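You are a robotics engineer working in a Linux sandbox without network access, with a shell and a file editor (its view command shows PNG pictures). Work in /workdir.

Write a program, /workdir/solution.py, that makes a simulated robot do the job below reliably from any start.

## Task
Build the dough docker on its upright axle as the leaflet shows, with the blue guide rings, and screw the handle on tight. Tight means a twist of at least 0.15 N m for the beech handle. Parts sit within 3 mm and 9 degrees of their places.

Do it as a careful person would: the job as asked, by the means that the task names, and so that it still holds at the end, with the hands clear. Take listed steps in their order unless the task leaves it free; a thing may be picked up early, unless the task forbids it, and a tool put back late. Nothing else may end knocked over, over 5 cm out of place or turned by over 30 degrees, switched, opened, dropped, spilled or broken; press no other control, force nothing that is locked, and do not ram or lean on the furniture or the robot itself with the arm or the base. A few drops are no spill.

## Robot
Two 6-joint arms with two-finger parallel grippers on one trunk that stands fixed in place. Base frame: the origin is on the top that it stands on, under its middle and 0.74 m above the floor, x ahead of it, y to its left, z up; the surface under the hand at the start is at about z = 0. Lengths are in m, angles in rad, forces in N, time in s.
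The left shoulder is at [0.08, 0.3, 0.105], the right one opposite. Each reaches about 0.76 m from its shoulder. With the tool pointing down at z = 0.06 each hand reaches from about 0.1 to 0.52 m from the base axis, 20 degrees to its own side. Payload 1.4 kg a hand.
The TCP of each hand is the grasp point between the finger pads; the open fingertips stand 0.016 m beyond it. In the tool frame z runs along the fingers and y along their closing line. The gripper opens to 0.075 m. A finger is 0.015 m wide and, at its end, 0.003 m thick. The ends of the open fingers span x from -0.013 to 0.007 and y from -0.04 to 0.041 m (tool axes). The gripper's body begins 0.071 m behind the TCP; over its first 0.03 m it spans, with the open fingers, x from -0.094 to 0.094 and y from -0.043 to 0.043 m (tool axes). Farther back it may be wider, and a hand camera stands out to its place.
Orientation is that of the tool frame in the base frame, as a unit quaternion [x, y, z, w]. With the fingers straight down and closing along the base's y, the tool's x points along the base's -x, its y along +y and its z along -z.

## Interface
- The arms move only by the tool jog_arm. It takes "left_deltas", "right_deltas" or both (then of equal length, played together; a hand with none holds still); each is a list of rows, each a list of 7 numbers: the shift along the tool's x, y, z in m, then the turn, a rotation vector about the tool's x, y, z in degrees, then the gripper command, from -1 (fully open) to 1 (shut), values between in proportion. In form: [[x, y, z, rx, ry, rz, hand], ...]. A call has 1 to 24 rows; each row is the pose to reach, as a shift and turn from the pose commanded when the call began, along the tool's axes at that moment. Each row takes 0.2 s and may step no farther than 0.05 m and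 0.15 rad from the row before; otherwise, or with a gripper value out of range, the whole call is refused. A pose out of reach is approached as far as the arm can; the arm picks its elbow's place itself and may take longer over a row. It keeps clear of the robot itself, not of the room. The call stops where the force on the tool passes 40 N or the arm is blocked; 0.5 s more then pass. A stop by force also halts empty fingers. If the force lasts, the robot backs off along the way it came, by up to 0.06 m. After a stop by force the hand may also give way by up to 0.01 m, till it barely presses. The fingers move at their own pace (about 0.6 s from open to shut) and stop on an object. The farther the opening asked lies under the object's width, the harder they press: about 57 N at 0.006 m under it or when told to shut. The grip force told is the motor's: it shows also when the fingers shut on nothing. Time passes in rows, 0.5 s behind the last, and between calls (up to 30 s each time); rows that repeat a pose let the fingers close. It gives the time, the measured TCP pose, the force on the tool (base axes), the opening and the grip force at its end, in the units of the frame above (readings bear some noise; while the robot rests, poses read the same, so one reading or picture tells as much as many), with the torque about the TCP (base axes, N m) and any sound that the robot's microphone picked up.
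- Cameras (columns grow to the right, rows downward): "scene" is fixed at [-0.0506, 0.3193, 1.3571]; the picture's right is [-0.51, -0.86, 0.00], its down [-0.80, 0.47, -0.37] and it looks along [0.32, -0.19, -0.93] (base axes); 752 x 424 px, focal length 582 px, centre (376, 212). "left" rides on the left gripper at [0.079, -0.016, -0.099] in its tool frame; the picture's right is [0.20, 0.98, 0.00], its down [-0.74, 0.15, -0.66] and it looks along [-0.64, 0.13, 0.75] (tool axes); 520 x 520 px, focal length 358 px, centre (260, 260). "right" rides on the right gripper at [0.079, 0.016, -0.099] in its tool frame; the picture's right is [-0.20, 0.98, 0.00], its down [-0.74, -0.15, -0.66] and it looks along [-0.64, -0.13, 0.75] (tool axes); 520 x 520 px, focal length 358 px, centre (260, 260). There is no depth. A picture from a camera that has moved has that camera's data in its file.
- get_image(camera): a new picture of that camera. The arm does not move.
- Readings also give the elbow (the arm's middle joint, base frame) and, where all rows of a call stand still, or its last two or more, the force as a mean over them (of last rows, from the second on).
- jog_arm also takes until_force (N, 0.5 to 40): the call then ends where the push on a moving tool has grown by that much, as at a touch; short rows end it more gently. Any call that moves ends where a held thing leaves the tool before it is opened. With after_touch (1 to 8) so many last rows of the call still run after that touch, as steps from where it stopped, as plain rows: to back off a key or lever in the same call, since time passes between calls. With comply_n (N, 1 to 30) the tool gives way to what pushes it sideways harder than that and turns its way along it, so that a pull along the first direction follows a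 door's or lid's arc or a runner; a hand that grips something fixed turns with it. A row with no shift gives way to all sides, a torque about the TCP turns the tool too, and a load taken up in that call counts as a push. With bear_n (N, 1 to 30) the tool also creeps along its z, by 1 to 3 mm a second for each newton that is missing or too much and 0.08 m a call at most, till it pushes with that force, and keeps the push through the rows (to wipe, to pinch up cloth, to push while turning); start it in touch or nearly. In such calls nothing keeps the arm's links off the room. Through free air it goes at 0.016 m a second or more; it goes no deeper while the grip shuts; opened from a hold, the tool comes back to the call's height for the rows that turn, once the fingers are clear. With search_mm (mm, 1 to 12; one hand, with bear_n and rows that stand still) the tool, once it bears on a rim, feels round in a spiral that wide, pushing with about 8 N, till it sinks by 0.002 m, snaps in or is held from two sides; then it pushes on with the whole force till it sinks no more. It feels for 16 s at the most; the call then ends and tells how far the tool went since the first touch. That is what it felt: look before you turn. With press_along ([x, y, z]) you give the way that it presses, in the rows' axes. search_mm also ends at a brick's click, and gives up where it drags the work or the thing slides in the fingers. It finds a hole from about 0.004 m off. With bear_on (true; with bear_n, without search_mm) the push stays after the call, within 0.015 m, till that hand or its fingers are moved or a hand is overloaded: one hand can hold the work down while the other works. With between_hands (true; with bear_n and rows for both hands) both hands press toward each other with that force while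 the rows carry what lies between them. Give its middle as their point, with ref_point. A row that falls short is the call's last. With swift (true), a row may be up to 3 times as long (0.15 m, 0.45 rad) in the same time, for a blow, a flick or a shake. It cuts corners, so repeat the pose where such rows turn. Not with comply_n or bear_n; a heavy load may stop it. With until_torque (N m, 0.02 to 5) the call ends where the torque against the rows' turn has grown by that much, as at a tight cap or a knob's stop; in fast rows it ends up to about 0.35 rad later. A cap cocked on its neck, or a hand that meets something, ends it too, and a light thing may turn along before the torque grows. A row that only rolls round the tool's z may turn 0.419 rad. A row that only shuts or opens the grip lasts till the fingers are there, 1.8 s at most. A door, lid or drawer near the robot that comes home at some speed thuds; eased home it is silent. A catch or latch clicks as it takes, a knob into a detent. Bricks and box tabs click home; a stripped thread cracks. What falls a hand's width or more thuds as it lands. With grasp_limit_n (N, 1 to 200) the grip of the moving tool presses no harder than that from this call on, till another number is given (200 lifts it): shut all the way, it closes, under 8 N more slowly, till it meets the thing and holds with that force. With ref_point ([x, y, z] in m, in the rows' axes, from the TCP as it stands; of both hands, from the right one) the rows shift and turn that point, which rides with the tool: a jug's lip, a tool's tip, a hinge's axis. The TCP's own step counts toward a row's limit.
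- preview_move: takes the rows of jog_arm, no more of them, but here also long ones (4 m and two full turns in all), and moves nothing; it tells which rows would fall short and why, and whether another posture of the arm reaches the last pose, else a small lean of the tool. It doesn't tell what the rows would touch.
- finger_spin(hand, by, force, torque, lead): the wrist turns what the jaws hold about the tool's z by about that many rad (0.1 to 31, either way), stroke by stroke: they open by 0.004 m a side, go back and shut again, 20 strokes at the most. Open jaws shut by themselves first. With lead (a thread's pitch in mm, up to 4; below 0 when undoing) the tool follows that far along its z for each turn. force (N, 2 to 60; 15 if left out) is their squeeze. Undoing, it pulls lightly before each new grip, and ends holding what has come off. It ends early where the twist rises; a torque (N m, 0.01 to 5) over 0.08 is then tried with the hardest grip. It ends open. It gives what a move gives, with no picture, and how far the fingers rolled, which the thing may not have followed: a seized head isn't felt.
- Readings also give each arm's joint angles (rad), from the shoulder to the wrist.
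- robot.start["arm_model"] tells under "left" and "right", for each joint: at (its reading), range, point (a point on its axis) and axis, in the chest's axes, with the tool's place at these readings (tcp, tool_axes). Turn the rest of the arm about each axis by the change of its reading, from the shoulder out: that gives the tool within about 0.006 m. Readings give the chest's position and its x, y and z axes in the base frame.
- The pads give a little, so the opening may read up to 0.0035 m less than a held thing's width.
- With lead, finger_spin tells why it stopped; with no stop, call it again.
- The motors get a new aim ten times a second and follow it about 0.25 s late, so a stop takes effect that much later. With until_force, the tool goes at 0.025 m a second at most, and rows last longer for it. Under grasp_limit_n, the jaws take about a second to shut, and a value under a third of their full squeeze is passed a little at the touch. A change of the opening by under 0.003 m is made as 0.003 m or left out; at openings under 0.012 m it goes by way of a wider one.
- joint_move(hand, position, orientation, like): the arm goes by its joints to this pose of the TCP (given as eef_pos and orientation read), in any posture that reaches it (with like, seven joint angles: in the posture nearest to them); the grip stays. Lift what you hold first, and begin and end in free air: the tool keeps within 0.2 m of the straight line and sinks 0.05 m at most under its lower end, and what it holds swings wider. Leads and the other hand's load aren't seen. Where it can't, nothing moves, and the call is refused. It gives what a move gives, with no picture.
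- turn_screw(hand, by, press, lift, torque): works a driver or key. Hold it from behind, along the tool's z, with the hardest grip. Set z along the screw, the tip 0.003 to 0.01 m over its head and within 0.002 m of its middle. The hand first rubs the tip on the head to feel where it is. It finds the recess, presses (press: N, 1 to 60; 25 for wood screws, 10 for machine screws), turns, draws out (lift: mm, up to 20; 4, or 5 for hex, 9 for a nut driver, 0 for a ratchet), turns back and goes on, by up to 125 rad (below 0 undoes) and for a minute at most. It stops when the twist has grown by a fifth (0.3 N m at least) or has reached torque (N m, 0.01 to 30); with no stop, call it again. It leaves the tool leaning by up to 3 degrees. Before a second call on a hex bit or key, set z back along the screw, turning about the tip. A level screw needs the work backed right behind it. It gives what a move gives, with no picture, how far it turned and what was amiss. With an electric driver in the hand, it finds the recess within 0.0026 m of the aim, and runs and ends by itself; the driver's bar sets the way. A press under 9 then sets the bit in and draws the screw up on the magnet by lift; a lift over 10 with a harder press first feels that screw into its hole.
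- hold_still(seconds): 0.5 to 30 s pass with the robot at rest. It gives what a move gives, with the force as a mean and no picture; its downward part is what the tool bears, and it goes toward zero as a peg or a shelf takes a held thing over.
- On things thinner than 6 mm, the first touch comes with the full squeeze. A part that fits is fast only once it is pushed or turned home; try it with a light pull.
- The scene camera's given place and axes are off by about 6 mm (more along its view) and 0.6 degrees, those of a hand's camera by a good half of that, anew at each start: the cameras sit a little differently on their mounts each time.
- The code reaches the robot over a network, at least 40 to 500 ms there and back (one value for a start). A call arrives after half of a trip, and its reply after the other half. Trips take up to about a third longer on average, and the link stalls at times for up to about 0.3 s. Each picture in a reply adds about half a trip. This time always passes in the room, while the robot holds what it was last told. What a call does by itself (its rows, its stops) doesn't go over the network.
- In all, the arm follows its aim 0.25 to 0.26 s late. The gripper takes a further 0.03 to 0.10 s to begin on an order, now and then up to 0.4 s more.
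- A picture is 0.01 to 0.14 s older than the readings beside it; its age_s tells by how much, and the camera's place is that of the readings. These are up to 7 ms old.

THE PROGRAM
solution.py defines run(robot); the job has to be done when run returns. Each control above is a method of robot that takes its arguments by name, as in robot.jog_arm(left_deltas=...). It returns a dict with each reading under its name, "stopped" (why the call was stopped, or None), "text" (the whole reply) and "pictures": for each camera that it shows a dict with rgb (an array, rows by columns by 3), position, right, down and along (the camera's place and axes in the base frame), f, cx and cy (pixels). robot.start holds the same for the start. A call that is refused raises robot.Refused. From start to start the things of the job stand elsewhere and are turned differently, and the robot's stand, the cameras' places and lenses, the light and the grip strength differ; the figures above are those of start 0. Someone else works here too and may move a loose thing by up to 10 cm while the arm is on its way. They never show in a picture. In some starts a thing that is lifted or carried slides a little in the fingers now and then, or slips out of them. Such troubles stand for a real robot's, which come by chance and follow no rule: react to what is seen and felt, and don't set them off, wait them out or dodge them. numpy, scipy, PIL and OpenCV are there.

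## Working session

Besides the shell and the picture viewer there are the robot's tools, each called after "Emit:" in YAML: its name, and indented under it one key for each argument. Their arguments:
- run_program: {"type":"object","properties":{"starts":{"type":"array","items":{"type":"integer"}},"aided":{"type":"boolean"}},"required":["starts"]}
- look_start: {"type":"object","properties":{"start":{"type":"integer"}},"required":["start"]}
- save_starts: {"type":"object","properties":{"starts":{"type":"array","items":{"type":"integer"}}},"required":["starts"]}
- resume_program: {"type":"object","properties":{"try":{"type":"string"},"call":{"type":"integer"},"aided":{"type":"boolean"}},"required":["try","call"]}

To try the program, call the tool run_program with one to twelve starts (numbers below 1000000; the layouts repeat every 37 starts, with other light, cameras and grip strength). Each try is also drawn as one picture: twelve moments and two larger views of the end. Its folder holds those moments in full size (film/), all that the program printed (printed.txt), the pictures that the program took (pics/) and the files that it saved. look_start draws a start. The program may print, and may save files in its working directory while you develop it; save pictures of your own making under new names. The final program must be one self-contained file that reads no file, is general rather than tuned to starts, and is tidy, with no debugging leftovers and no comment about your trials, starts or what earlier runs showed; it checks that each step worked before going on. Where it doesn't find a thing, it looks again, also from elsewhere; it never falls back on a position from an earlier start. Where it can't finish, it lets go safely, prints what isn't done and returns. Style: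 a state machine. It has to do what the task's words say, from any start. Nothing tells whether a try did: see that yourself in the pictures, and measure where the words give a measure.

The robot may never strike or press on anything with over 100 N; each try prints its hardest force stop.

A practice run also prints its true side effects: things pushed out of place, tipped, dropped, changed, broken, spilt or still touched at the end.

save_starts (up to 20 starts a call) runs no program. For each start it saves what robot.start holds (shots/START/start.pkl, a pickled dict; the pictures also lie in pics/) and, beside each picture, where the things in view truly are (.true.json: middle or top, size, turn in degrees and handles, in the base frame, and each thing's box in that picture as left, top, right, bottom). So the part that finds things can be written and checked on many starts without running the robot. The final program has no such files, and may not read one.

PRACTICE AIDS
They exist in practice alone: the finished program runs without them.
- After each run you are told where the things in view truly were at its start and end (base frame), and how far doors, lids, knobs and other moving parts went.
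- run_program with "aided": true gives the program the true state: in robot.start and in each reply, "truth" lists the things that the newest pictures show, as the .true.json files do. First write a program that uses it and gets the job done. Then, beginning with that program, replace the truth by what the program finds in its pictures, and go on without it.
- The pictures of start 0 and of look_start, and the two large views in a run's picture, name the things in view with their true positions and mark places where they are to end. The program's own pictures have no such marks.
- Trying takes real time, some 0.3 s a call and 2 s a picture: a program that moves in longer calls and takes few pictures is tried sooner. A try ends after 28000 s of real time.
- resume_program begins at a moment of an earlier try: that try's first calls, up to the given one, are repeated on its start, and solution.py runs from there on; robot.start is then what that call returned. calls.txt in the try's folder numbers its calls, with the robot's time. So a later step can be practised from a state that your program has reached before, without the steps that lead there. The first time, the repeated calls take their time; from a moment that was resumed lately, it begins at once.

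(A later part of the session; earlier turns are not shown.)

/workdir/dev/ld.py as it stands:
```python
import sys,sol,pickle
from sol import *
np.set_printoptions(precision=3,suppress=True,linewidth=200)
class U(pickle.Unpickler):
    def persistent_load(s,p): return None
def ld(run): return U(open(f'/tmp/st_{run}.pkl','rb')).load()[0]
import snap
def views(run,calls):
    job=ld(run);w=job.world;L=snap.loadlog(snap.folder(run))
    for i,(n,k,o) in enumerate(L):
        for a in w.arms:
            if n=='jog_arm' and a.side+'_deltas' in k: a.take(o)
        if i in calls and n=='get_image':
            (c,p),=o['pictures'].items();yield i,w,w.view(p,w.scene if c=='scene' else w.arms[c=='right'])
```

```bash
cd /workdir/dev; cat src/1_base.py src/3_arm.py
```

```text
"""Builds the dough docker on its upright axle and screws its handle on.

The hand cameras find the parts and, from the same pictures, calibrate the arms. The wrists
cannot point straight down as high as the axle's tip, so each part is gripped with a leaning
hand, and the handle is turned in strokes that swing the whole hand round the axle.
Poses are pairs (position, rotation matrix) in the base frame; lengths are in metres.
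"""
from collections import namedtuple
from contextlib import suppress
from enum import Enum, auto

import cv2
import numpy as np
from scipy.ndimage import distance_transform_edt, map_coordinates
from scipy.optimize import least_squares
from scipy.sparse.csgraph import dijkstra
from scipy.spatial.transform import Rotation

UP = np.array([0.0, 0.0, 1.0])
DEG = np.pi / 180

# span is the width to grip, radius that of the outline which is measured in pictures, and
# feature the mix of red, green and blue in which the part stands out from its surroundings.
Disc = namedtuple("Disc", "span radius height colour feature")
DISCS = {
    "blue ring": Disc(0.056, 0.0278, 0.011, "blue", (-1, 0, 1)),
    "red ring": Disc(0.060, 0.0298, 0.011, "red", (1, -1.3, 0)),
    "wheel": Disc(0.054, 0.02065, 0.014, "white", (-0.3, 0, 1.3)),
    "spacer": Disc(0.024, 0.01195, 0.011, "dark", (-1, -0.3, 0)),
    "collar": Disc(0.021, 0.0105, 0.010, "brass", (0.7, 0.5, -1.9)),
}
STACK = ["blue ring", "wheel", "spacer", "wheel", "spacer", "wheel", "spacer", "wheel", "blue ring", "collar"]
BORE = 0.0056
SEAT_Z, SHOULDER_Z, TIP_Z = 0.077, 0.198, 0.211
SHAFT_RADIUS, TIP_RADIUS = 0.005, 0.004
HANDLE_LENGTH, HANDLE_RADIUS, HANDLE_FLATS = 0.072, 0.015, 0.026
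LEAFLET_WIDTH, LEAFLET_HEIGHT, LEAFLET_SLOPE = 0.42, 0.265, 0.364
OPENING = 0.075
NO_LOAD = np.zeros((0, 4))


class Trouble(Exception):
    """A step cannot be done."""


class Stopped(Trouble):
    """An arm has not got to where it was sent."""


class Slipped(Trouble):
    """A part has left the hand."""


class NoWay(Trouble):
    """There is no free path for an arm."""


def rot(vector):
    return Rotation.from_rotvec(vector).as_matrix()


def rotvec(matrix):
    return Rotation.from_matrix(matrix).as_rotvec()


def norm(vector):
    return np.linalg.norm(vector, axis=-1)


def unit(vector):
    return vector / np.maximum(norm(vector), 1e-12)[..., None]


def wrap(angle):
    return (angle + np.pi) % (2 * np.pi) - np.pi


def heading(yaw):
    return np.stack([np.cos(yaw), np.sin(yaw), np.zeros_like(yaw)], -1)


def azimuth(vector):
    return np.arctan2(vector[..., 1], vector[..., 0])


def circle(radius, z=0.0, count=12):
    return radius * heading(np.linspace(0, 2 * np.pi, count, endpoint=False)) + z * UP


def grid(*axes):
    return np.stack(np.meshgrid(*axes, indexing="ij"), -1).reshape(-1, len(axes))


def apply(matrix, vector):
    return np.einsum("...ij,...j->...i", matrix, vector)


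def leaning(yaw, lean):
    """The tool pointing down, leant towards the heading yaw, with its closing line level."""
    yaw, lean = np.broadcast_arrays(yaw, lean)
    return Rotation.from_euler("ZY", np.stack([yaw, -lean], -1)).as_matrix() @ np.diag([-1.0, 1.0, -1.0])


def turn_onto(start, end):
    """The least rotation that takes one unit vector to another."""
    axis = np.cross(start, end)
    return rot(unit(axis) * np.arctan2(norm(axis), start @ end))


# ---------------------------------------------------------------- cameras and arms

class SceneCamera:
    """The fixed camera; its errors are a small shift and turn."""

    spread = np.array([0.006] * 3 + [0.6 * DEG] * 3)

    def __init__(self):
        self.errors, self.wood, self.calibrated = np.zeros(6), None, False

    def reading(self, position, axes):
        return np.append(position, rotvec(axes))

    def place(self, readings, errors):
        return readings[:, :3] + errors[:3], rot(errors[3:]) @ rot(readings[:, 3:])


class Linkage:
    """An arm's kinematics in angles of its own: azimuth, three pitches, wrist swing and roll."""

    def __init__(self, model, chest):
        joints = [0, 1, 3, 4, 5, 6]
        points, axes = np.array(model["point"])[joints] + chest, unit(np.array(model["axis"])[joints])
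        tcp, tool = np.array(model["tcp"]) + chest, rot(rotvec(np.array(model["tool_axes"]).T))
        wrist = points[5] + axes[5] * ((points[4] - points[5]) @ axes[5])
        self.base = points[0] * [1, 1, 0]
        self.shoulder = np.array([norm(points[1, :2] - self.base[:2]), points[1, 2]])
        self.lengths = norm(np.diff([points[1], points[2], points[3], wrist], axis=0))
        self.wrist = tool.T @ (wrist - tcp)
        angles = self.angles(tcp, tool)
        side = np.cross(UP, heading(angles[0]))
        senses = np.sign((axes * [UP, side, side, side, heading(angles[0]), -tool[:, 2]]).sum(1))
        ranges = np.array(model["range"])[joints] - np.array(model["at"])[joints, None]
        self.low, self.high = np.sort(angles[:, None] + senses[:, None] * ranges).T

    def angles(self, position, rotation):
        """The angles for a pose, or NaN where it is too far."""
        wrist = position + rotation @ self.wrist - self.base
        turn = azimuth(wrist)
        local = np.swapaxes(rot(turn[..., None] * UP), -1, -2) @ rotation * [-1, 1, -1]
        pitch = np.pi + np.arctan2(local[..., 0, 2], local[..., 2, 2])
        swing, roll = -np.arcsin(np.clip(local[..., 1, 2], -1, 1)), np.arctan2(local[..., 1, 0], local[..., 1, 1])
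        upper, fore, hand = self.lengths
        out = norm(wrist[..., :2]) - self.shoulder[0] - hand * np.sin(pitch)
        up = wrist[..., 2] - self.shoulder[1] - hand * np.cos(pitch)
        cosine = (out ** 2 + up ** 2 - upper ** 2 - fore ** 2) / (2 * upper * fore)
        elbow = np.arccos(np.where(abs(cosine) < 1, cosine, np.nan))
        lift = np.arctan2(out, up) - np.arctan2(fore * np.sin(elbow), upper + fore * np.cos(elbow))
        return np.stack([turn, lift, elbow, pitch - lift - elbow, swing, roll], -1)

    def chain(self, angles):
        """The tool's pose, and the shoulder, elbow, forearm's end and wrist."""
        out, pitches = heading(angles[..., 0])[..., None, :], np.cumsum(angles[..., 1:4], -1)[..., None]
        links = self.lengths[:, None] * (out * np.sin(pitches) + UP * np.cos(pitches))
        shoulder = self.base + out * self.shoulder[0] + UP * self.shoulder[1]
        points = np.cumsum(np.concatenate([shoulder, links], -2), -2)
        euler = np.stack([pitches[..., 2, 0] - np.pi, angles[..., 4], angles[..., 5]], -1)
        rotation = rot(angles[..., :1] * UP) @ Rotation.from_euler("YXZ", euler).as_matrix() * [-1, 1, -1]
        return points[..., 3, :] - rotation @ self.wrist, rotation, points

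    def margin(self, angles):
        """How far the angles are from the nearest joint limit, a stretched elbow or a wrist right over the foot."""
        room = np.minimum(angles - self.low, self.high - angles).min(-1)
        out = self.shoulder[0] + np.sin(np.cumsum(angles[..., 1:4], -1)) @ self.lengths
        return np.nan_to_num(np.minimum.reduce([room, angles[..., 2] - 0.3, (out - 0.04) / 0.2]), nan=-1.0)


# Spheres (x, y, z, radius) in the tool frame; a finger's y counts from its inner face.
FINGER_SPHERES = np.array([[0.004, 0.001, 0.0135, 0.003], [-0.004, 0.001, 0.013, 0.0035], [-0.003, 0.0, 0.0, 0.008],
                           [-0.01, 0.0, -0.018, 0.014], [-0.013, 0.006, -0.043, 0.02], [-0.05, 0.012, -0.048, 0.017],
                           [-0.08, 0.02, -0.054, 0.014]])
HAND_SPHERES = np.array([[x, y, -0.082, 0.022] for x in (-0.012, -0.045, -0.078) for y in (-0.03, 0.0, 0.03)]
                        + [[-0.044, 0, -0.12, 0.034], [-0.044, 0, -0.16, 0.034], [0.01, 0, -0.12, 0.01],
                           [0.035, 0, -0.118, 0.01], [0.06, 0, -0.116, 0.012]])
FINGER_HULL = np.array([[-0.046, 0, -0.055], [-0.021, 0, -0.004], [-0.007, 0, 0.016], [0.007, 0, 0.016],
                        [0.007, 0.003, 0.016], [0.007, 0.025, -0.05], [0.007, 0.025, -0.066], [0.007, 0, -0.066]])
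# The open fingertips as the left hand's camera sees them from its nominal mount.
FINGERTIP_OUTLINES = [np.array([[114.4, 235.8], [121.6, 228.9], [155.0, 190.4], [161.8, 191.5], [161.1, 217.8], [153.9, 259.4]]),
                      np.array([[342.2, 289.9], [346.8, 249.2], [356.4, 227.2], [363.4, 226.8], [392.8, 273.2]])]
MOUNT = np.array([0.07893, -0.01638, -0.0996])
MOUNT_AXES = np.array([[0.204, 0.979, 0.0], [-0.7385, 0.1538, -0.6565], [-0.6427, 0.1339, 0.7543]]).T


class Arm:
    """One arm with its camera. All poses that go in or out are true ones, not the motors' readings."""

    # Errors: joint offsets, sag, play of the first joint, the foot's shift and tilt, the camera's mount.
    spread = np.array([1.0 * DEG] * 3 + [2.5 * DEG] * 3 + [2 * DEG] * 4 + [0.15 * DEG] + [0.008] * 3
                      + [0.5 * DEG] * 2 + [0.003] * 3 + [0.35 * DEG] * 3)

    def __init__(self, robot, side):
        self.robot, self.side = robot, side
        self.links = Linkage(robot.start["arm_model"][side], np.array(robot.start["chest position"]))
        self.base = self.links.base
        self.mirror = np.array([1.0, 1.0 if side == "left" else -1.0, 1.0])
        self.mount = MOUNT * self.mirror
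        self.mount_axes = rot(rotvec(self.mirror[:, None] * MOUNT_AXES * self.mirror[[1, 0, 2]]))
        self.errors, self.wood, self.fingertips, self.calibrated = np.zeros(len(self.spread)), None, None, False
        self.offsets, self.play, self.read_angles = [], 0.0, None
        self.opening, self.load, self.span = OPENING, NO_LOAD, None
        yaw = self.mirror[1] * 60 * DEG
        self.rest = self.links.angles(self.base + 0.2 * heading(yaw) + 0.33 * UP, leaning(yaw, 50 * DEG))
        self.take(robot.start)
        self.aim, self.trim, self.relaxing = self.read, np.zeros(6), False

    # -- what the arm and its camera really do

    def take(self, reply):
        self.read = np.array(reply[self.side + "_eef_pos"]), Rotation.from_quat(reply[self.side + "_orientation"]).as_matrix()
        self.force, self.moment = np.array(reply[self.side + "_force"]), np.array(reply[self.side + "_moment"])
        self.width = reply[self.side + "_grip_width"]
        angles = self.links.angles(*self.read)
        if self.read_angles is not None:
            self.play = float(np.clip(self.play + (angles[0] - self.read_angles[0]) / (0.3 * DEG), -1, 1))
        self.read_angles = angles

    def reading(self, position, axes):
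        """The joint angles behind a picture's camera place, which reads a little off the TCP's."""
        rotation = axes @ self.mount_axes.T
        position = position - rotation @ self.mount
        self.offsets.append(position - self.read[0])
        return np.append(self.links.angles(position, rotation), self.play)

    def bent(self, readings, errors):
        """The true tool poses for rows of read angles and play."""
        angles = readings[..., :6].copy()
        position, rotation, points = self.links.chain(angles)
        levers = (position + rotation @ [-0.04, 0, -0.1])[..., None, :] - points
        out = heading(angles[..., 0])[..., None, :]
        sag = np.concatenate([(levers * out).sum(-1)[..., :3], (levers * np.cross(UP, out)).sum(-1)[..., 3:]], -1)
        angles += errors[:6]
        angles[..., 1:5] += errors[6:10] * sag
        angles[..., 0] += errors[10] * readings[..., 6]
        position, rotation, _ = self.links.chain(angles)
        tilt = rot([*errors[14:16], 0])
        return (position - self.base) @ tilt.T + self.base + errors[11:14], tilt @ rotation

    def camera_in_tool(self, errors):
        return self.mount + errors[16:19], rot(errors[19:22]) @ self.mount_axes

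    def place(self, readings, errors):
        position, rotation = self.bent(readings, errors)
        mount, axes = self.camera_in_tool(errors)
        return position + rotation @ mount, rotation @ axes

    def true(self, position, rotation, play=0.0):
        angles = self.links.angles(position + np.mean(self.offsets or [np.zeros(3)], 0), rotation)
        return self.bent(np.concatenate([angles, np.full_like(angles[..., :1], play)], -1), self.errors)

    @property
    def pose(self):
        return self.true(*self.read, self.play)

    def as_read(self, position, rotation):
        """What the motors read at true poses; NaN where these are out of reach."""
        read = position, rotation
        for _ in range(2):
            true = self.true(*read)
            read = read[0] + position - true[0], rotation @ np.swapaxes(true[1], -1, -2) @ read[1]
        return read

    def angles(self, position, rotation):
        return self.links.angles(*self.as_read(position, rotation))

    def spheres(self, angles, opening=None, load=None):
        """Centres and radii of spheres round the load, the fingers, the hand and the arm, in this order."""
        opening, load = opening or max(self.width, self.opening), self.load if load is None else load
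        fingers = ((FINGER_SPHERES + [0, opening / 2, 0, 0])[:, None] * [[1, 1, 1, 1], [1, -1, 1, 1]]).reshape(-1, 4)
        local = np.vstack([load, fingers, HAND_SPHERES, [*(1.1 * self.mount), 0.023]])
        position, rotation = self.bent(np.concatenate([angles, np.zeros_like(angles[..., :1])], -1), self.errors)
        hand = position[..., None, :] + local[:, :3] @ np.swapaxes(rotation, -1, -2)
        points = self.links.chain(angles)[2] + self.errors[11:14]
        shoulder, elbow, end, wrist = np.moveaxis(points, -2, 0)
        side = np.cross(UP, heading(angles[..., 0]))
        motor = wrist + 0.065 * np.cross(unit(wrist - end), side)
        crank = elbow + 0.06 * np.cross(unit(end - elbow), side)
        arm = [motor, wrist, end] + [end + (crank - end) * t for t in (0.26, 0.52, 0.78)] + [(elbow + crank) / 2]
        arm += [elbow + (shoulder - elbow) * t for t in (0.2, 0.4, 0.6, 0.8, 1.0)]
        radii = np.append(local[:, 3], [0.04, 0.04, 0.045, 0.04, 0.04, 0.045, 0.07, 0.05, 0.045, 0.045, 0.047, 0.048])
        return np.concatenate([hand, np.stack(arm, -2)], -2), radii

    def hide_fingers(self, view):
        position, rotation = self.bent(view.reading, self.errors)
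        for side in (1, -1):
            hull = view.project(position + (FINGER_HULL + [0, self.width / 2, 0]) * [1, side, 1] @ rotation.T)
            cv2.fillConvexPoly(view.hidden, cv2.convexHull(np.round(hull).astype(np.int32)), 1)
        view.hidden[405:] = 1
        view.hidden = cv2.dilate(view.hidden, np.ones((5, 5) if self.fingertips is not None else (41, 41), np.uint8))

    def find_fingertips(self, views):
        """Measures where the open fingertips stand in the pictures, which fixes the camera's mount."""
        image = np.percentile([view.rgb[..., 0] for view in views], 75, axis=0).astype(np.float32)
        image = image if self.side == "left" else image[:, ::-1].copy()
        found = []
        for outline, side in zip(FINGERTIP_OUTLINES, (-1, 1)):
            counts = (norm(np.diff(outline, axis=0)) / 2).astype(int)
            pixels = np.vstack([a + (b - a) * (np.arange(n)[:, None] + 0.5) / n for a, b, n in zip(outline, outline[1:], counts)])
            normals = np.repeat(unit(np.diff(outline, axis=0))[:, ::-1] * [1, -1], counts, 0)
            shifts = grid(np.arange(-26.0, 27), np.arange(-26.0, 27))
            inner, outer = ((pixels + shifts[:, None] + step * normals).astype(int) for step in (-2, 2))
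            contrast = np.log((image[outer[..., 1], outer[..., 0]] + 5) / (image[inner[..., 1], inner[..., 0]] + 5))
            shift = shifts[np.tanh(3 * contrast).sum(1).argmax()]
            for reach in (3, 2, 2):
                offsets, strength = find_edges(-image, pixels + shift, normals, reach)
                weighted = normals.T * np.clip(strength, 0.01, 20) / (1 + offsets ** 2)
                shift = shift + np.linalg.solve(weighted @ normals, weighted @ offsets)
            point = np.array([0.003, side * OPENING / 2, 0.012]) * self.mirror
            local = (point - self.mount) @ self.mount_axes
            found.append((point, local[:2] / local[2] + shift * self.mirror[[1, 0]] / views[0].f))
        self.fingertips = [np.array(column) for column in zip(*found)]

    # -- moving

    def send(self, poses, **options):
        """Plays poses, given as the motors read them, one a row."""
        grip = float(np.clip(1 - 2 * self.opening / OPENING, -1, 1))
        for first in range(0, len(poses), 24):
            batch, (position, rotation) = poses[first:first + 24], self.aim
            rows = [[*(rotation.T @ (p - position)).tolist(), *(rotvec(rotation.T @ r) / DEG).tolist(), grip] for p, r in batch]
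            reply = self.robot.jog_arm(**{self.side + "_deltas": rows}, **options)
            self.take(reply)
            self.aim, lag = batch[-1], norm(batch[-1][0] - self.read[0])
            if reset := reply["stopped"] or "out of reach" in reply["text"]:
                self.aim, self.trim = self.read, np.zeros(6)
            if self.span and not self.spans(self.span):
                self.load, self.span = NO_LOAD, None
                raise Slipped(f"the part slipped out of the {self.side} hand")
            if reply["stopped"]:
                raise Stopped(f"the {self.side} arm was {reply['stopped']}")
            if lag > (0.015 if reset else 0.04) and not self.relaxing:
                self.relax()
                raise Stopped(f"the {self.side} arm fell short")

    def relax(self):
        """Brings the aim back to where the arm is."""
        self.relaxing, self.trim = True, np.zeros(6)
        try:
            self.follow([self.read])
        finally:
            self.relaxing = False

    def follow(self, poses, step=0.03, turn=0.11):
        """Moves through read poses, by at most step and turn a row."""
        poses = [self.aim, *poses]
        costs = [max(norm(b[0] - a[0]) / step, norm(rotvec(b[1] @ a[1].T)) / turn, 1e-6) for a, b in zip(poses, poses[1:])]
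        run, rows = np.append(0, np.cumsum(costs)), []
        for at in np.linspace(0, run[-1], int(np.ceil(run[-1])) + 1)[1:]:
            index = min(np.searchsorted(run, at), len(costs)) - 1
            (p, r), (next_p, next_r), part = poses[index], poses[index + 1], (at - run[index]) / costs[index]
            rows.append((p + (next_p - p) * part, rot(rotvec(next_r @ r.T) * part) @ r))
        self.send(rows)

    def move(self, *poses, **options):
        """Moves in straight lines through true poses, keeping the trim against the joints' friction."""
        angles = np.array([self.angles(*pose) for pose in poses]) + self.trim
        if self.links.margin(angles).min() < -0.03:
            raise Trouble(f"the {self.side} arm cannot reach")
        self.follow(list(zip(*self.links.chain(angles)[:2])), **options)

    def miss(self, pose, point=np.zeros(3)):
        """How far a point that rides with the tool still is from where a pose would put it."""
        position, rotation = self.pose
        return pose[0] - position + (pose[1] - rotation) @ point

    def correct(self, pose, point=np.zeros(3)):
        """Trims the next moves by most of the present miss, mainly with the big joints."""
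        positions, rotations, _ = self.links.chain(self.read_angles + np.vstack([np.zeros(6), np.eye(6) * 1e-4]))
        points = positions + rotations @ point
        slopes = np.hstack([points[1:] - points[0], 0.04 * rotvec(rotations[1:] @ rotations[0].T)]) / 1e-4
        miss = np.append(self.miss(pose, point), 0.04 * rotvec(pose[1] @ self.pose[1].T))
        step = np.linalg.solve(slopes @ slopes.T + np.diag([0.02, 0.02, 0.02, 0.06, 0.06, 0.06]) ** 2, slopes @ miss)
        self.trim = np.clip(self.trim + 0.85 * step, -3 * DEG, 3 * DEG)

    def sink(self, pose, heights, point=np.zeros(3)):
        """Comes down over a pose in steps, so that friction stays the same while the misses are trimmed away."""
        for height in heights:
            stage = pose[0] + height * UP, pose[1]
            self.move(stage, step=0.012)
            miss = self.miss(stage, point)  #DBG
            self.correct(stage, point)
        dbg("   sink", height, (miss * 1e3).round(1))  #DBG

    def grip(self, opening, force=200):
        self.opening, self.load, self.span = opening, NO_LOAD, None
        self.send([self.aim] * 3, grasp_limit_n=force)

    def spans(self, width):
        """Whether the shut jaws hold something of about a width."""
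        return abs(self.width - width) < 0.005
```

```bash
cd /workdir/dev; cat src/4_world.py; cat t67.py; cat sim.py | head -80; cat simall.sh
```

```text
# ---------------------------------------------------------------- what is known of the table

def capsule(points, start, end, radius):
    start, line = np.array(start), np.subtract(end, start)
    along = np.clip((points - start) @ line / (line @ line), 0, 1)
    return norm(points - start - along[..., None] * line) - radius


def column(across, z, top):
    """Distance to something that stands on the table, from the level distance to its side."""
    return np.hypot(np.maximum(across, 0), np.maximum(z - top, 0)) + np.minimum(np.maximum(across, z - top), 0)


def box(x, y, half_x, half_y):
    return column(abs(x) - half_x, abs(y), half_y)


def between(start, end):
    return np.linspace(start, end, int(abs(end - start).max() / 0.035) + 2)[1:]


def table_cells(middle, radius, step=0.04):
    cells = grid(np.arange(-0.04, 0.72, step), np.arange(-0.6, 0.9, step), [0.0])
    return cells[norm(cells[:, :2] - middle) < radius]


class Thing:
    """A disc or the handle, lying on the table; the handle's yaw is its heading from the ferrule."""

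    def __init__(self, kind, xy, yaw=0.0):
        self.kind, self.xy, self.yaw, self.sightings, self.present = kind, xy, yaw, [], True
        if kind in DISCS:
            self.span, self.length, self.height = DISCS[kind].span, DISCS[kind].height, DISCS[kind].height
        else:
            self.span, self.length, self.height = HANDLE_FLATS, HANDLE_LENGTH, 2 * HANDLE_RADIUS

    @property
    def axis(self):
        return UP if self.kind in DISCS else heading(self.yaw)

    @property
    def centre(self):
        return np.append(self.xy, self.height / 2)

    @property
    def support(self):
        """How well it was seen; what the robot laid down itself counts as seen well."""
        return sum(sighting.distance ** -2 for sighting in self.sightings) if self.sightings else 20

    @property
    def sure(self):
        return self.support > 5

    def distance(self, points):
        if self.kind in DISCS:
            return column(norm(points[..., :2] - self.xy) - self.span / 2, points[..., 2], self.height)
        return capsule(points, self.centre - 0.026 * self.axis, self.centre + 0.026 * self.axis, HANDLE_RADIUS)


class World:
    """Takes pictures, and keeps the map of the table and the calibration that follow from them."""

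    VOXEL, CORNER, VOXELS, TALLEST = 0.01, np.array([-0.2, -0.8, 0.0]), (100, 180, 36), 0.27

    def __init__(self, robot):
        self.robot, self.scene = robot, SceneCamera()
        self.arms = [Arm(robot, "left"), Arm(robot, "right")]
        self.views, self.things, self.random = [], [], np.random.default_rng(0)
        self.stand = self.clutter = self.leaflet = None
        self.stand_yaw = 0.0
        self.tip = Thing("tip", None)
        self.seat, self.axle_top = SEAT_Z, TIP_Z

    def view(self, picture, camera):
        view = View(picture, camera)
        for arm in self.arms:
            centres, radii = arm.spheres(arm.read_angles)
            if arm is camera:
                arm.hide_fingers(view)
                centres, radii = centres[-5:], radii[-5:]
            view.hide_spheres(centres, radii)
        view.classify()
        return view

    def picture(self, camera):
        name = "scene" if camera is self.scene else camera.side
        return self.view(self.robot.get_image(camera=name)["pictures"][name], camera)

    def look(self, camera):
        """Takes a picture and enters the discs that it shows."""
        view = self.picture(camera)
        self.enter(view)
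        return view

    def enter(self, view):
        """Adds the discs that a view shows, and strikes out those whose places it shows empty."""
        view.sightings = [sighting for sighting in sight_discs(view) if not self.on_stack(sighting)]
        known = [thing for thing in self.things if thing.present and thing.kind in DISCS]
        view.shed("blue", "red", "brass")
        self.views.append(view)
        self.assign(view.sightings, 0.008)
        if not view.camera.calibrated:
            return
        for thing in known:
            near = view.camera is self.scene or norm(thing.centre - view.position) < 0.45
            if near and all(sighting.view is not view for sighting in thing.sightings):
                bare, visible = view.share("table", thing.centre + circle(0.35 * thing.span, 0.3 * thing.height))
                nudged = any(new.present and new.sure and new.kind == thing.kind and new not in known
                             and thing.distance(new.centre) < 0.3 * new.span for new in self.things)
                if nudged or (bare > 0.75 and visible > 0.8 and view.steepness(thing.centre) > 0.35):
                    thing.present = False
                    dbg("gone", thing.kind, thing.xy, nudged)  #DBG
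        self.weed()

    def thin_out(self):
        """Keeps no more of the views so far than it takes to find the handle and the clutter."""
        for view in self.views:
            view.rgb = None
            view.shed("white", "dark")

    def on_stack(self, sighting):
        """Whether the line of sight meets the parts on the axle."""
        if self.seat == SEAT_Z:
            return False
        stack = np.append(self.stand, 0) + np.linspace(SEAT_Z, self.seat, 6)[:, None] * UP
        return norm(np.cross(stack - sighting.view.position, sighting.view.ray(sighting.pixel))).min() < 0.028

    def assign(self, sightings, gate):
        """Gives each sighting to the thing that lies within the gate of its line of sight, or to a new one."""
        for sighting in sightings:
            view, ray = sighting.view, sighting.view.ray(sighting.pixel)
            rivals = [(norm(np.cross(thing.centre - view.position, ray)), index) for index, thing in enumerate(self.things)
                      if thing.present and thing.kind == sighting.kind and all(s.view is not view for s in thing.sightings)]
            miss, index = min(rivals, default=(np.inf, None))
            if miss > gate:
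                self.things.append(Thing(sighting.kind, None))
            thing = self.things[-1 if miss > gate else index]
            thing.sightings.append(sighting)
            if thing.xy is None or view.camera.calibrated:
                thing.xy = np.average([s.view.at_height(s.pixel, s.z)[:2] for s in thing.sightings], 0,
                                      [(s.view.ray(s.pixel)[2] / s.distance) ** 4 for s in thing.sightings])

    def weed(self):
        """Strikes out the things that overlap better seen ones, as shadows and far sightings do."""
        things = sorted((thing for thing in self.things if thing.present), key=lambda thing: thing.support)
        for index, thing in enumerate(things):
            if thing.sightings and any(other.distance(thing.centre) < 0.15 * thing.span for other in things[index + 1:]):
                thing.present = False
                dbg("weed", thing.kind, thing.xy, len(thing.sightings))  #DBG

    def unassign(self, arm):
        for thing in self.things:
            thing.sightings = [sighting for sighting in thing.sightings if sighting.view.camera is not arm]
        self.things = [thing for thing in self.things if thing.sightings]

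    def forget(self, arm):
        """Throws away all that an arm's camera has shown."""
        self.unassign(arm)
        self.views = [view for view in self.views if view.camera is not arm]
        arm.errors, arm.fingertips = np.zeros(len(arm.spread)), None
        self.adjust()

    def calibrate(self, arm):
        """Sorts an arm's sightings into things afresh, with gates that narrow as the cameras come to agree."""
        views = [view for view in self.views if view.camera is arm]
        arm.find_fingertips(views)
        for gate in (0.045, 0.02, 0.008):
            self.unassign(arm)
            self.assign(sorted((s for view in views for s in view.sightings), key=lambda s: s.distance), gate)
            self.adjust(softness=gate / 0.008)
        self.find_stand()
        self.find_clutter()

    def adjust(self, softness=1.0):
        """Bundle adjustment of the arms' and cameras' errors and the things' places."""
        things = [thing for thing in [*self.things, self.tip] if len(thing.sightings) > 1]
        cameras = [*self.arms, self.scene]
        ends = np.cumsum([len(camera.spread) for camera in cameras])
        groups = []
        for camera in cameras:
            seen = [(index, s) for index, thing in enumerate(things) for s in thing.sightings if s.view.camera is camera]
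            groups.append([np.array(column) for column in zip(*[
                (index, s.view.reading, s.z, (s.pixel - s.view.centre) / s.view.f, s.distance, s.view.f, s.vagueness)
                for index, s in seen])])

        def misses(values):
            *errors, places = np.split(values, ends)
            rows = [values[:ends[-1]]]
            for camera, scaled, group in zip(cameras, errors, groups):
                if group:
                    index, readings, z, flat, distance, f, vagueness = group
                    position, axes = camera.place(readings, scaled * camera.spread)
                    points = np.column_stack([places.reshape(-1, 2)[index] / 100, z])
                    local = np.einsum("ni,nij->nj", points - position, axes)
                    miss = np.column_stack([(local[:, :2] / local[:, 2:] - flat) * f[:, None] / 0.6,
                                            (norm(local) / distance - 1) / vagueness]) / softness
                    rows.append((miss / (1 + (miss ** 2).sum(1, keepdims=True) / 6) ** 0.42).ravel())
                if camera is not self.scene and camera.fingertips is not None:
                    mount, axes = camera.camera_in_tool(scaled * camera.spread)
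                    local = (camera.fingertips[0] - mount) @ axes
                    rows.append((local[:, :2] / local[:, 2:] - camera.fingertips[1]).ravel() / 0.0007)
            return np.concatenate(rows)

        start = np.concatenate([camera.errors / camera.spread for camera in cameras] + [100 * thing.xy for thing in things])
        *errors, places = np.split(least_squares(misses, start, max_nfev=15, ftol=1e-4).x, ends)
        for camera, scaled in zip(cameras, errors):
            camera.errors = scaled * camera.spread
        for view in self.views:
            view.update()
        for thing in self.things:
            for sighting in thing.sightings[:1]:
                thing.xy = sighting.view.at_height(sighting.pixel, sighting.z)[:2]
        for thing, xy in zip(things, places.reshape(-1, 2) / 100):
            thing.xy = xy

    def find_stand(self):
        """Finds the stand by its colours, then its place and turn by its plate, and the leaflet near it."""
        places = grid(np.arange(0.12, 0.65, 0.01), np.arange(-0.6, 0.75, 0.01), [0.0])
        places = places[np.min([norm(places - arm.base) for arm in self.arms], 0) > 0.14]
        place, rating = best_match(self.views, STAND, places, np.array([0.01, 0.01, 0]))
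        dbg("stand", place, rating)  #DBG
        if rating > 0.4:
            places = place + grid(*[np.arange(-0.02, 0.021, 0.004)] * 2, np.arange(-90, 90, 6) * DEG)
            place, rating = best_match(self.views, PLATE, places, np.array([0.004, 0.004, 6 * DEG]))
            self.stand, self.stand_yaw = place[:2], place[2]
            dbg("plate", place * [1, 1, 1 / DEG], rating)  #DBG
            self.find_leaflet()

    def find_leaflet(self):
        """Finds the foot of the leaflet, whose face leans back and so leaves room over the parts before it."""
        places = grid(np.arange(0.1, 0.8, 0.01), np.arange(-0.7, 0.9, 0.01), [0.0])
        places = places[norm(places[:, :2] - self.stand) < 0.4]
        places = places[match(self.views, [("white", circle(0.012, 0.004, 6)), ("table", circle(0.012, 0, 6))], places) > 0.4]
        if len(places):
            places = (places[:, None] + grid([0], [0], np.arange(-90, 90, 7.5) * DEG)).reshape(-1, 3)
            place, rating = best_match(self.views, LEAFLET, places, np.array([0.012, 0.012, 4 * DEG]))
            self.leaflet = place if rating > 0.7 else None
            dbg("leaflet", place * [1, 1, 1 / DEG], rating)  #DBG

    def find_tip(self, arm):
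        """Measures the axle's tip in the hand cameras' views and calibrates the arms by it; tells how many of an arm's views agree."""
        self.tip.xy = self.stand if self.tip.xy is None else self.tip.xy
        views = [view for view in self.views if view.camera is not self.scene and view.camera.calibrated]
        for reach in (0.014, 0.005):
            sightings = (sight_tip(view, np.append(self.tip.xy, TIP_Z), 0.045, reach) for view in views)
            self.tip.sightings = [sighting for sighting in sightings if sighting]
            self.adjust(softness=3)
            self.adjust()
        tip = np.append(self.tip.xy, TIP_Z)
        dbg("tip", self.tip.xy, self.stand, [(s.view.camera.side[0], *(s.view.project(tip) - s.pixel).round(1).tolist()) for s in self.tip.sightings])  #DBG
        return sum(s.view.camera is arm and norm(s.view.project(tip) - s.pixel) < 3 for s in self.tip.sightings)

    def find_handle(self, views):
        """The handle as some views show it, or None; a handle that was known elsewhere is struck out."""
        places = grid(np.arange(-0.1, 0.7, 0.008), np.arange(-0.6, 0.85, 0.008), [0.0])
        places = places[match(views, [("beech", 0.018 * UP[None])], places) > 0.5]
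        places = places[abs(norm(places[:, :2] - self.stand) - 0.3) < 0.25]
        if len(places):
            places = (places[:, None] + grid([0], [0], np.arange(0, 360, 15) * DEG)).reshape(-1, 3)
            place, rating = best_match(views, HANDLE, places, np.array([0.008, 0.008, 15 * DEG]))
            dbg("handle", place * [1, 1, 1 / DEG], rating)  #DBG
            if rating > 0.75:
                for thing in self.things:
                    thing.present = thing.present and thing.kind != "handle"
                self.things.append(Thing("handle", place[:2], place[2]))
                return self.things[-1]
        return None

    def bare(self, points):
        """Whether the views see bare table behind the points."""
        bare = seen = 0
        for view in self.views:
            share, visible = view.share("table", points[..., None, :])
            weight = visible * view.steepness(points) ** 2
            bare, seen = bare + share * weight, seen + weight
        return bare > np.maximum(0.3 * seen, 0.08)

    def find_clutter(self):
        """Maps the distance to all unknown things: whatever is left after carving out the free lines of sight."""
        cells = grid(np.arange(self.VOXELS[0]), np.arange(self.VOXELS[1]), [0]) * self.VOXEL + self.CORNER
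        covered = ~self.bare(cells)
        levels = np.array([0.02, 0.035, 0.06, 0.1, 0.15, 0.2])
        heights = np.zeros(len(cells))
        heights[covered] = np.where(self.bare(cells[covered, None] + levels[:, None] * UP), levels, self.TALLEST).min(1)
        known = np.min([self.distances(cells, but=("table", "clutter", *self.things))]
                       + [thing.distance(cells) for thing in self.things if thing.sure], 0)
        heights[(known < 0.012) | ((known < 0.035) & (heights < 0.07))] = 0
        heights = cv2.medianBlur(heights.reshape(self.VOXELS[:2]).astype(np.float32), 3)
        self.heights = heights  #DBG
        free = np.arange(self.VOXELS[2]) * self.VOXEL >= heights[..., None]
        self.clutter = (distance_transform_edt(free) - 0.8) * self.VOXEL

    def distances(self, points, but=()):
        """Distance of points from what stands on the table; 'but' lists what is left out."""
        x, y, z = np.moveaxis(points, -1, 0)
        found = [column(np.hypot(x, y) - 0.048, z, 0.07), column(np.hypot(x, y) - 0.04, z, 0.13),
                 capsule(points, [0, 0, 0.1], [-0.17, 0, 0.55], 0.026)]
        if "table" not in but:
            found.append(z)
        found += [column(box(x - arm.base[0], y - arm.base[1], 0.046, 0.114), z, 0.062) for arm in self.arms]
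        if self.leaflet is not None:
            back, along, _ = np.moveaxis((points - self.leaflet * [1, 1, 0]) @ rot(self.leaflet[2] * UP), -1, 0)
            face = (abs(back - LEAFLET_SLOPE * LEAFLET_HEIGHT) + LEAFLET_SLOPE * (z - LEAFLET_HEIGHT)) / np.hypot(1, LEAFLET_SLOPE)
            wall = 2 * LEAFLET_SLOPE * LEAFLET_HEIGHT - back
            found += [column(column(face, abs(along), LEAFLET_WIDTH / 2 + 0.005), z, LEAFLET_HEIGHT) - 0.002, wall]
        if self.stand is not None:
            across = norm(points[..., :2] - self.stand)
            along, aside, _ = np.moveaxis((points - np.append(self.stand, 0)) @ rot(self.stand_yaw * UP), -1, 0)
            found += [column(box(along, aside, 0.04, 0.05), z, 0.005), column(box(along, aside, 0.021, 0.024) - 0.004, z, 0.05),
                      column(across - 0.016, z, SEAT_Z)]
            if "axle" not in but:
                found += [column(across - 0.029, z, self.seat if self.seat > SEAT_Z else 0),
                          column(across - (0.008 if self.axle_top == TIP_Z else HANDLE_RADIUS), z, self.axle_top)]
        found += [thing.distance(points) for thing in self.things if thing.present and thing not in but]
        if "clutter" not in but:
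            found.append(z - self.TALLEST if self.clutter is None else
                         map_coordinates(self.clutter, np.moveaxis(points - self.CORNER, -1, 0) / self.VOXEL, order=1, mode="nearest"))
        return np.minimum.reduce(found)

    def clearance(self, arm, angles, but=(), **hand):
        """The least gap round an arm at rows of angles, with the other at rest; negative where it collides or cannot reach."""
        gaps = 0.5 * (arm.links.margin(angles) - 0.03)
        reachable = gaps > -0.03
        if reachable.any():
            centres, radii = arm.spheres(angles[reachable], **hand)
            gap = np.minimum((self.distances(centres[:, :-6], but) - radii[:-6]).min(1),
                             (self.distances(centres[:, -6:-3], (*but, "clutter")) - radii[-6:-3]).min(1))
            above = (centres[..., 2] - radii)[:, -len(HAND_SPHERES) - 21:].min(1)
            other = self.arms[arm is self.arms[0]]
            other_centres, other_radii = other.spheres(other.rest)
            apart = norm(centres[:, :, None] - other_centres[-24::2]) - radii[:, None] - other_radii[-24::2] - 0.07
            folded = norm(centres[:, :-12, None] - centres[:, None, -6:]) - radii[:-12, None] - radii[-6:]
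            folded = np.interp(folded.min((1, 2)), [-1, 0, 0.018, 1], [-1, 0.001, 0.005, 1])
            gaps[reachable] = np.minimum.reduce([gaps[reachable], gap, above, apart.min((1, 2)), folded])
        return gaps

    def waypoints(self, arm, ends, scatter):
        """Joint angles for a path to pass through: drawn back from its ends, raised, swung round and scattered."""
        position, rotation, _ = arm.links.chain(ends.repeat(12, 0))
        _, back, up = grid([0, 1], [0, 0.03, 0.07], [0, 0.03, 0.08, 0.15]).T
        drawn = arm.links.angles(position - back[:, None] * rotation[..., 2] + up[:, None] * UP, rotation)[back + up > 0]
        lifted = (ends[:, None] + grid([0], [0, -0.15, -0.35, -0.6], [-0.3, 0, 0.3], [0], [0], [0])).reshape(-1, 6)
        swung = np.column_stack([lifted[::-1, 0], lifted[:, 1:]])
        scattered = [lifted + self.random.normal(0, 0.6 * self.random.random(), lifted.shape) for _ in range(scatter)]
        nodes = np.vstack([drawn, lifted, swung, *scattered])
        return nodes[self.clearance(arm, nodes) > 0.008]

    def route(self, arm, goal, scatter=2):
        """The corners of a path in joint angles from the arm's aim to the goal that keeps clear, or None."""
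        ends = np.array([arm.links.angles(*arm.aim), goal])
        gaps = self.clearance(arm, ends)
        if gaps[1] < -0.01:
            return None
        nodes = np.vstack([ends, self.waypoints(arm, ends, scatter)])
        lengths, clear = norm((nodes[:, None] - nodes) * [1, 1, 1, 0.4, 0.4, 0.3]) + 0.2, set()
        for _ in range(500):
            before = dijkstra(lengths, indices=1, return_predecessors=True)[1]
            if before[0] < 0:
                break
            path = [0]
            while path[-1] != 1:
                path.append(before[path[-1]])
            for a, b in (edge for edge in zip(path, path[1:]) if edge not in clear):
                line = between(nodes[a], nodes[b])
                needed = np.minimum(gaps, 0.012) - 0.002 + 0.04 * np.maximum(norm(line[:, None] - ends) - 0.1, 0)
                if (self.clearance(arm, line) < np.minimum(needed.min(1), 0.018)).any():
                    lengths[a, b] = lengths[b, a] = np.inf
                    break
                clear.add((a, b))
            else:
                return nodes[path]
        return None

    def travel(self, arm, *goals):
        """Moves an arm round whatever is in the way to the first of some joint angles that it can get to."""
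        for scatter in (2, 12):
            for index, goal in enumerate(goals):
                path = self.route(arm, goal, scatter)
                if path is not None:
                    arm.trim = np.zeros(6)
                    for start, end in zip(path, path[1:]):
                        arm.follow(list(zip(*arm.links.chain(between(start, end))[:2])))
                    return index
        raise NoWay(f"the {arm.side} arm has no free way")

    def look_over(self, arm, targets, weights=1.0, since=0):
        """Takes a picture from where the hand's camera best sees those targets that it has seen least."""
        def sharpness(position, axes):
            rays = targets - position[:, None]
            local = rays @ axes
            framed = (abs(local[..., 0]) < 0.6 * local[..., 2]) & (abs(local[..., 1] + 0.36 * local[..., 2]) < 0.28 * local[..., 2])
            return framed * ramp(-unit(rays)[..., 2], 0.35, 0.8) / np.maximum(norm(rays), 0.25)

        seen = sum(sharpness(view.position[None], view.axes[None])[0] * view.pixels(targets)[1]
                   for view in self.views[since:] if view.camera is arm)
        angles = self.random.uniform([-1.3, -1.0, 0.5, 2.0, -0.8, -1.9], [1.3, 0.9, 2.4, 3.3, 0.8, 1.9], (6000, 6))
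        angles[:, 0] += azimuth(targets.mean(0) - arm.base)
        angles[:, 3] -= angles[:, 1] + angles[:, 2]
        angles = angles[arm.links.margin(angles) > 0.1]
        ratings = (sharpness(*arm.place(np.pad(angles, [(0, 0), (0, 1)]), arm.errors)) * weights / (1 + seen) ** 1.5).sum(1)
        angles = angles[np.argsort(-ratings)[:600]]
        with suppress(NoWay):
            self.travel(arm, *angles[self.clearance(arm, angles) > 0.035][:6])
        return self.look(arm)
from ld import *
job=ld('022_start204');w,pl=job.world,job.planner
t=min(w.things,key=lambda t:norm(t.xy-[0.579,0.112]));w.seat=0.177
G=grid(np.arange(0,360,6),np.arange(-45,52,3),[0])*DEG
for arm in w.arms:
    pose=grasp_pose(t,G);g=pl.gaps(arm,pose,t);o=np.argsort(-g)[:6];print(arm.side,arm.errors[11:14])
    for i in o:
        for nm,p in (('low',(pose[0][i],pose[1][i])),('high',raised((pose[0][i],pose[1][i])))):
            a=arm.angles(*p)
            if not np.isfinite(a).all(): print(G[i]/DEG,nm,'nan');continue
            c,r=arm.spheres(a,opening=0.074);d=w.distances(c,(t,'table'))-r;d2=w.distances(c,(t,'table','clutter'))-r;k=d[:-6].argmin()
            print(G[i]/DEG,round(g[i]*1e3),nm,'margin',arm.links.margin(a).round(2),(a/DEG).round(),'sphere',k,round(d[k]*1e3),round(d2[k]*1e3),c[k],'above',((c[:,2]-r)[8:].min()*1e3).round())
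for r in np.arange(0.6,0.7,0.01):
    arm=w.arms[1];t2=Thing('spacer',arm.base[:2]+[r,0]);p=grasp_pose(t2,np.array([[0,45*DEG,0]]));print(r.round(2),arm.links.angles(*p)[0,2].round(2),arm.links.angles(*raised(p))[0,2].round(2),end=' | ')
print(arm.links.low/DEG,arm.links.high/DEG,arm.links.lengths,arm.links.wrist,arm.links.shoulder,arm.base)
# kinematic dry run of the whole job on the true layouts, with random arm errors and no pictures
from mock import *
import sys,time,sol,traceback
class Bot:
    class Refused(Exception): pass
    def __init__(s,job): s.job=job;s.calls=0;s.rows=0;s.width={a.side:OPENING for a in job.world.arms};s.turn=0;s.worst=1
    def jog_arm(s,grasp_limit_n=None,**k):
        (key,rows),=k.items();side=key.split('_')[0];arm=s.job.world.arms[side=='right'];p,r=arm.aim;s.calls+=1;s.rows+=len(rows)
        R=np.array(rows);assert np.isfinite(R).all()
        st=np.diff(np.vstack([np.zeros(3),R[:,:3]]),axis=0);assert norm(st).max()<0.05
        M=rot(np.vstack([np.zeros(3),R[:,3:6]*DEG]));assert norm(rotvec(M[1:]@M[:-1].transpose(0,2,1))).max()<0.15
        a=arm.links.angles(p+R[:,:3]@r.T,r@M[1:]);s.worst=min(s.worst,arm.links.margin(a).min())
        p,r=p+r@R[-1,:3],r@M[-1];w=(1-R[-1,6])/2*OPENING;mom=0
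        if w==0:
            w=s.job.plan.thing.span
            if s.job.todo[0]=='screwing':
                s.turn+=1
                if s.turn>12: w+=0.002;mom=1
        return {'stopped':None,'text':'',side+'_eef_pos':p,side+'_orientation':Rotation.from_matrix(r).as_quat(),side+'_force':[0,0,0],side+'_moment':[0,0,mom],side+'_grip_width':w}
class V:
    reading=np.zeros(7)
    def share(s,*a): return 1,1
sol.fit_disc=lambda v,k,c,m,r:Fit(c,1.0);sol.sight_tip=lambda *a:None;sol.dbg_keep=lambda *a,**k:None;sol.print=lambda *a:None
def trial(s,seed,shuffle=False):
    job=world(s);w=job.world;rng=np.random.default_rng(seed);job.robot=bot=Bot(job)
    for k in set(STACK)|{'handle'}:
        while sum(t.kind==k for t in w.things)<job.todo.count(k): job.todo.remove(k)
    if shuffle:
        for t in w.things:
            if t.kind!='red ring' and (t.kind=='handle' or rng.random()<0.3):
                for _ in range(50):
                    n=Thing(t.kind,t.xy+rng.uniform(0.03,0.1)*heading(rng.uniform(0,7))[:2],rng.uniform(0,7))
                    if w.distances(n.centre[None],but=(t,'table'))[0]>max(t.span,t.length)/2+0.01 and n.xy[0]>0.08 and norm(n.xy-w.stand)<0.36: t.__dict__.update(n.__dict__);break
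    for a in w.arms: a.robot=bot;a.errors=rng.normal(0,0.8,len(a.spread))*a.spread;a.calibrated=True
    w.picture=w.look=lambda c:V();w.find_tip=lambda arm:9;w.find_stand=w.find_clutter=lambda:None
    w.find_handle=lambda v:next((t for t in w.things if t.kind=='handle' and t.present),None)
    job.locate=lambda t:t.centre
    job.peck=lambda off,op=job.peck:(op(off),0.0)[1] if off[1]>0.007 else op(off)
    job.planner.arms=sorted(w.arms,key=lambda a:a is not job.builder);job.to_align=job.planner.arms[::-1]
    sol._out.clear();t0=time.time()
    try: job.run(State.ALIGN)
    except Exception: sol._out.append('TROUBLE CRASH '+traceback.format_exc()[-600:])
    o=sol._out;plans=[l.split() for l in o if ' plan ' in l]
    det=[p[2][0]+'~'+p[3][:3] for p in plans if p[-1]!='None'];tr=[l[12:] for l in o if 'TROUBLE' in l]
    print(s,seed,f'{time.time()-t0:.0f}s',bot.calls,f'{bot.worst:.2f}',''.join(a.side[0] for a in job.planner.builders),''.join(p[2][0] for p in plans),*det[:5],*[l[12:].replace('.0000','') for l in o if 'strokes' in l][:1],
          'SEARCH'*any('== SEARCH' in l for l in o),list(dict.fromkeys(tr))[:3] or '',job.todo[:1] or '',flush=True)
    return job
if __name__=='__main__':
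    seed=int(sys.argv[1])
    for s in [int(a) for a in sys.argv[2:]]: trial(s,seed*100+s,seed>=10)
export OMP_NUM_THREADS=1 OPENBLAS_NUM_THREADS=1
(timeout 560 python sim.py $1 $(seq 0 2 36) > /tmp/a.txt 2>&1 & timeout 560 python sim.py $1 $(seq 1 2 35) > /tmp/b.txt 2>&1; wait); cat /tmp/a.txt /tmp/b.txt | sort -n | cut -c1-220
```

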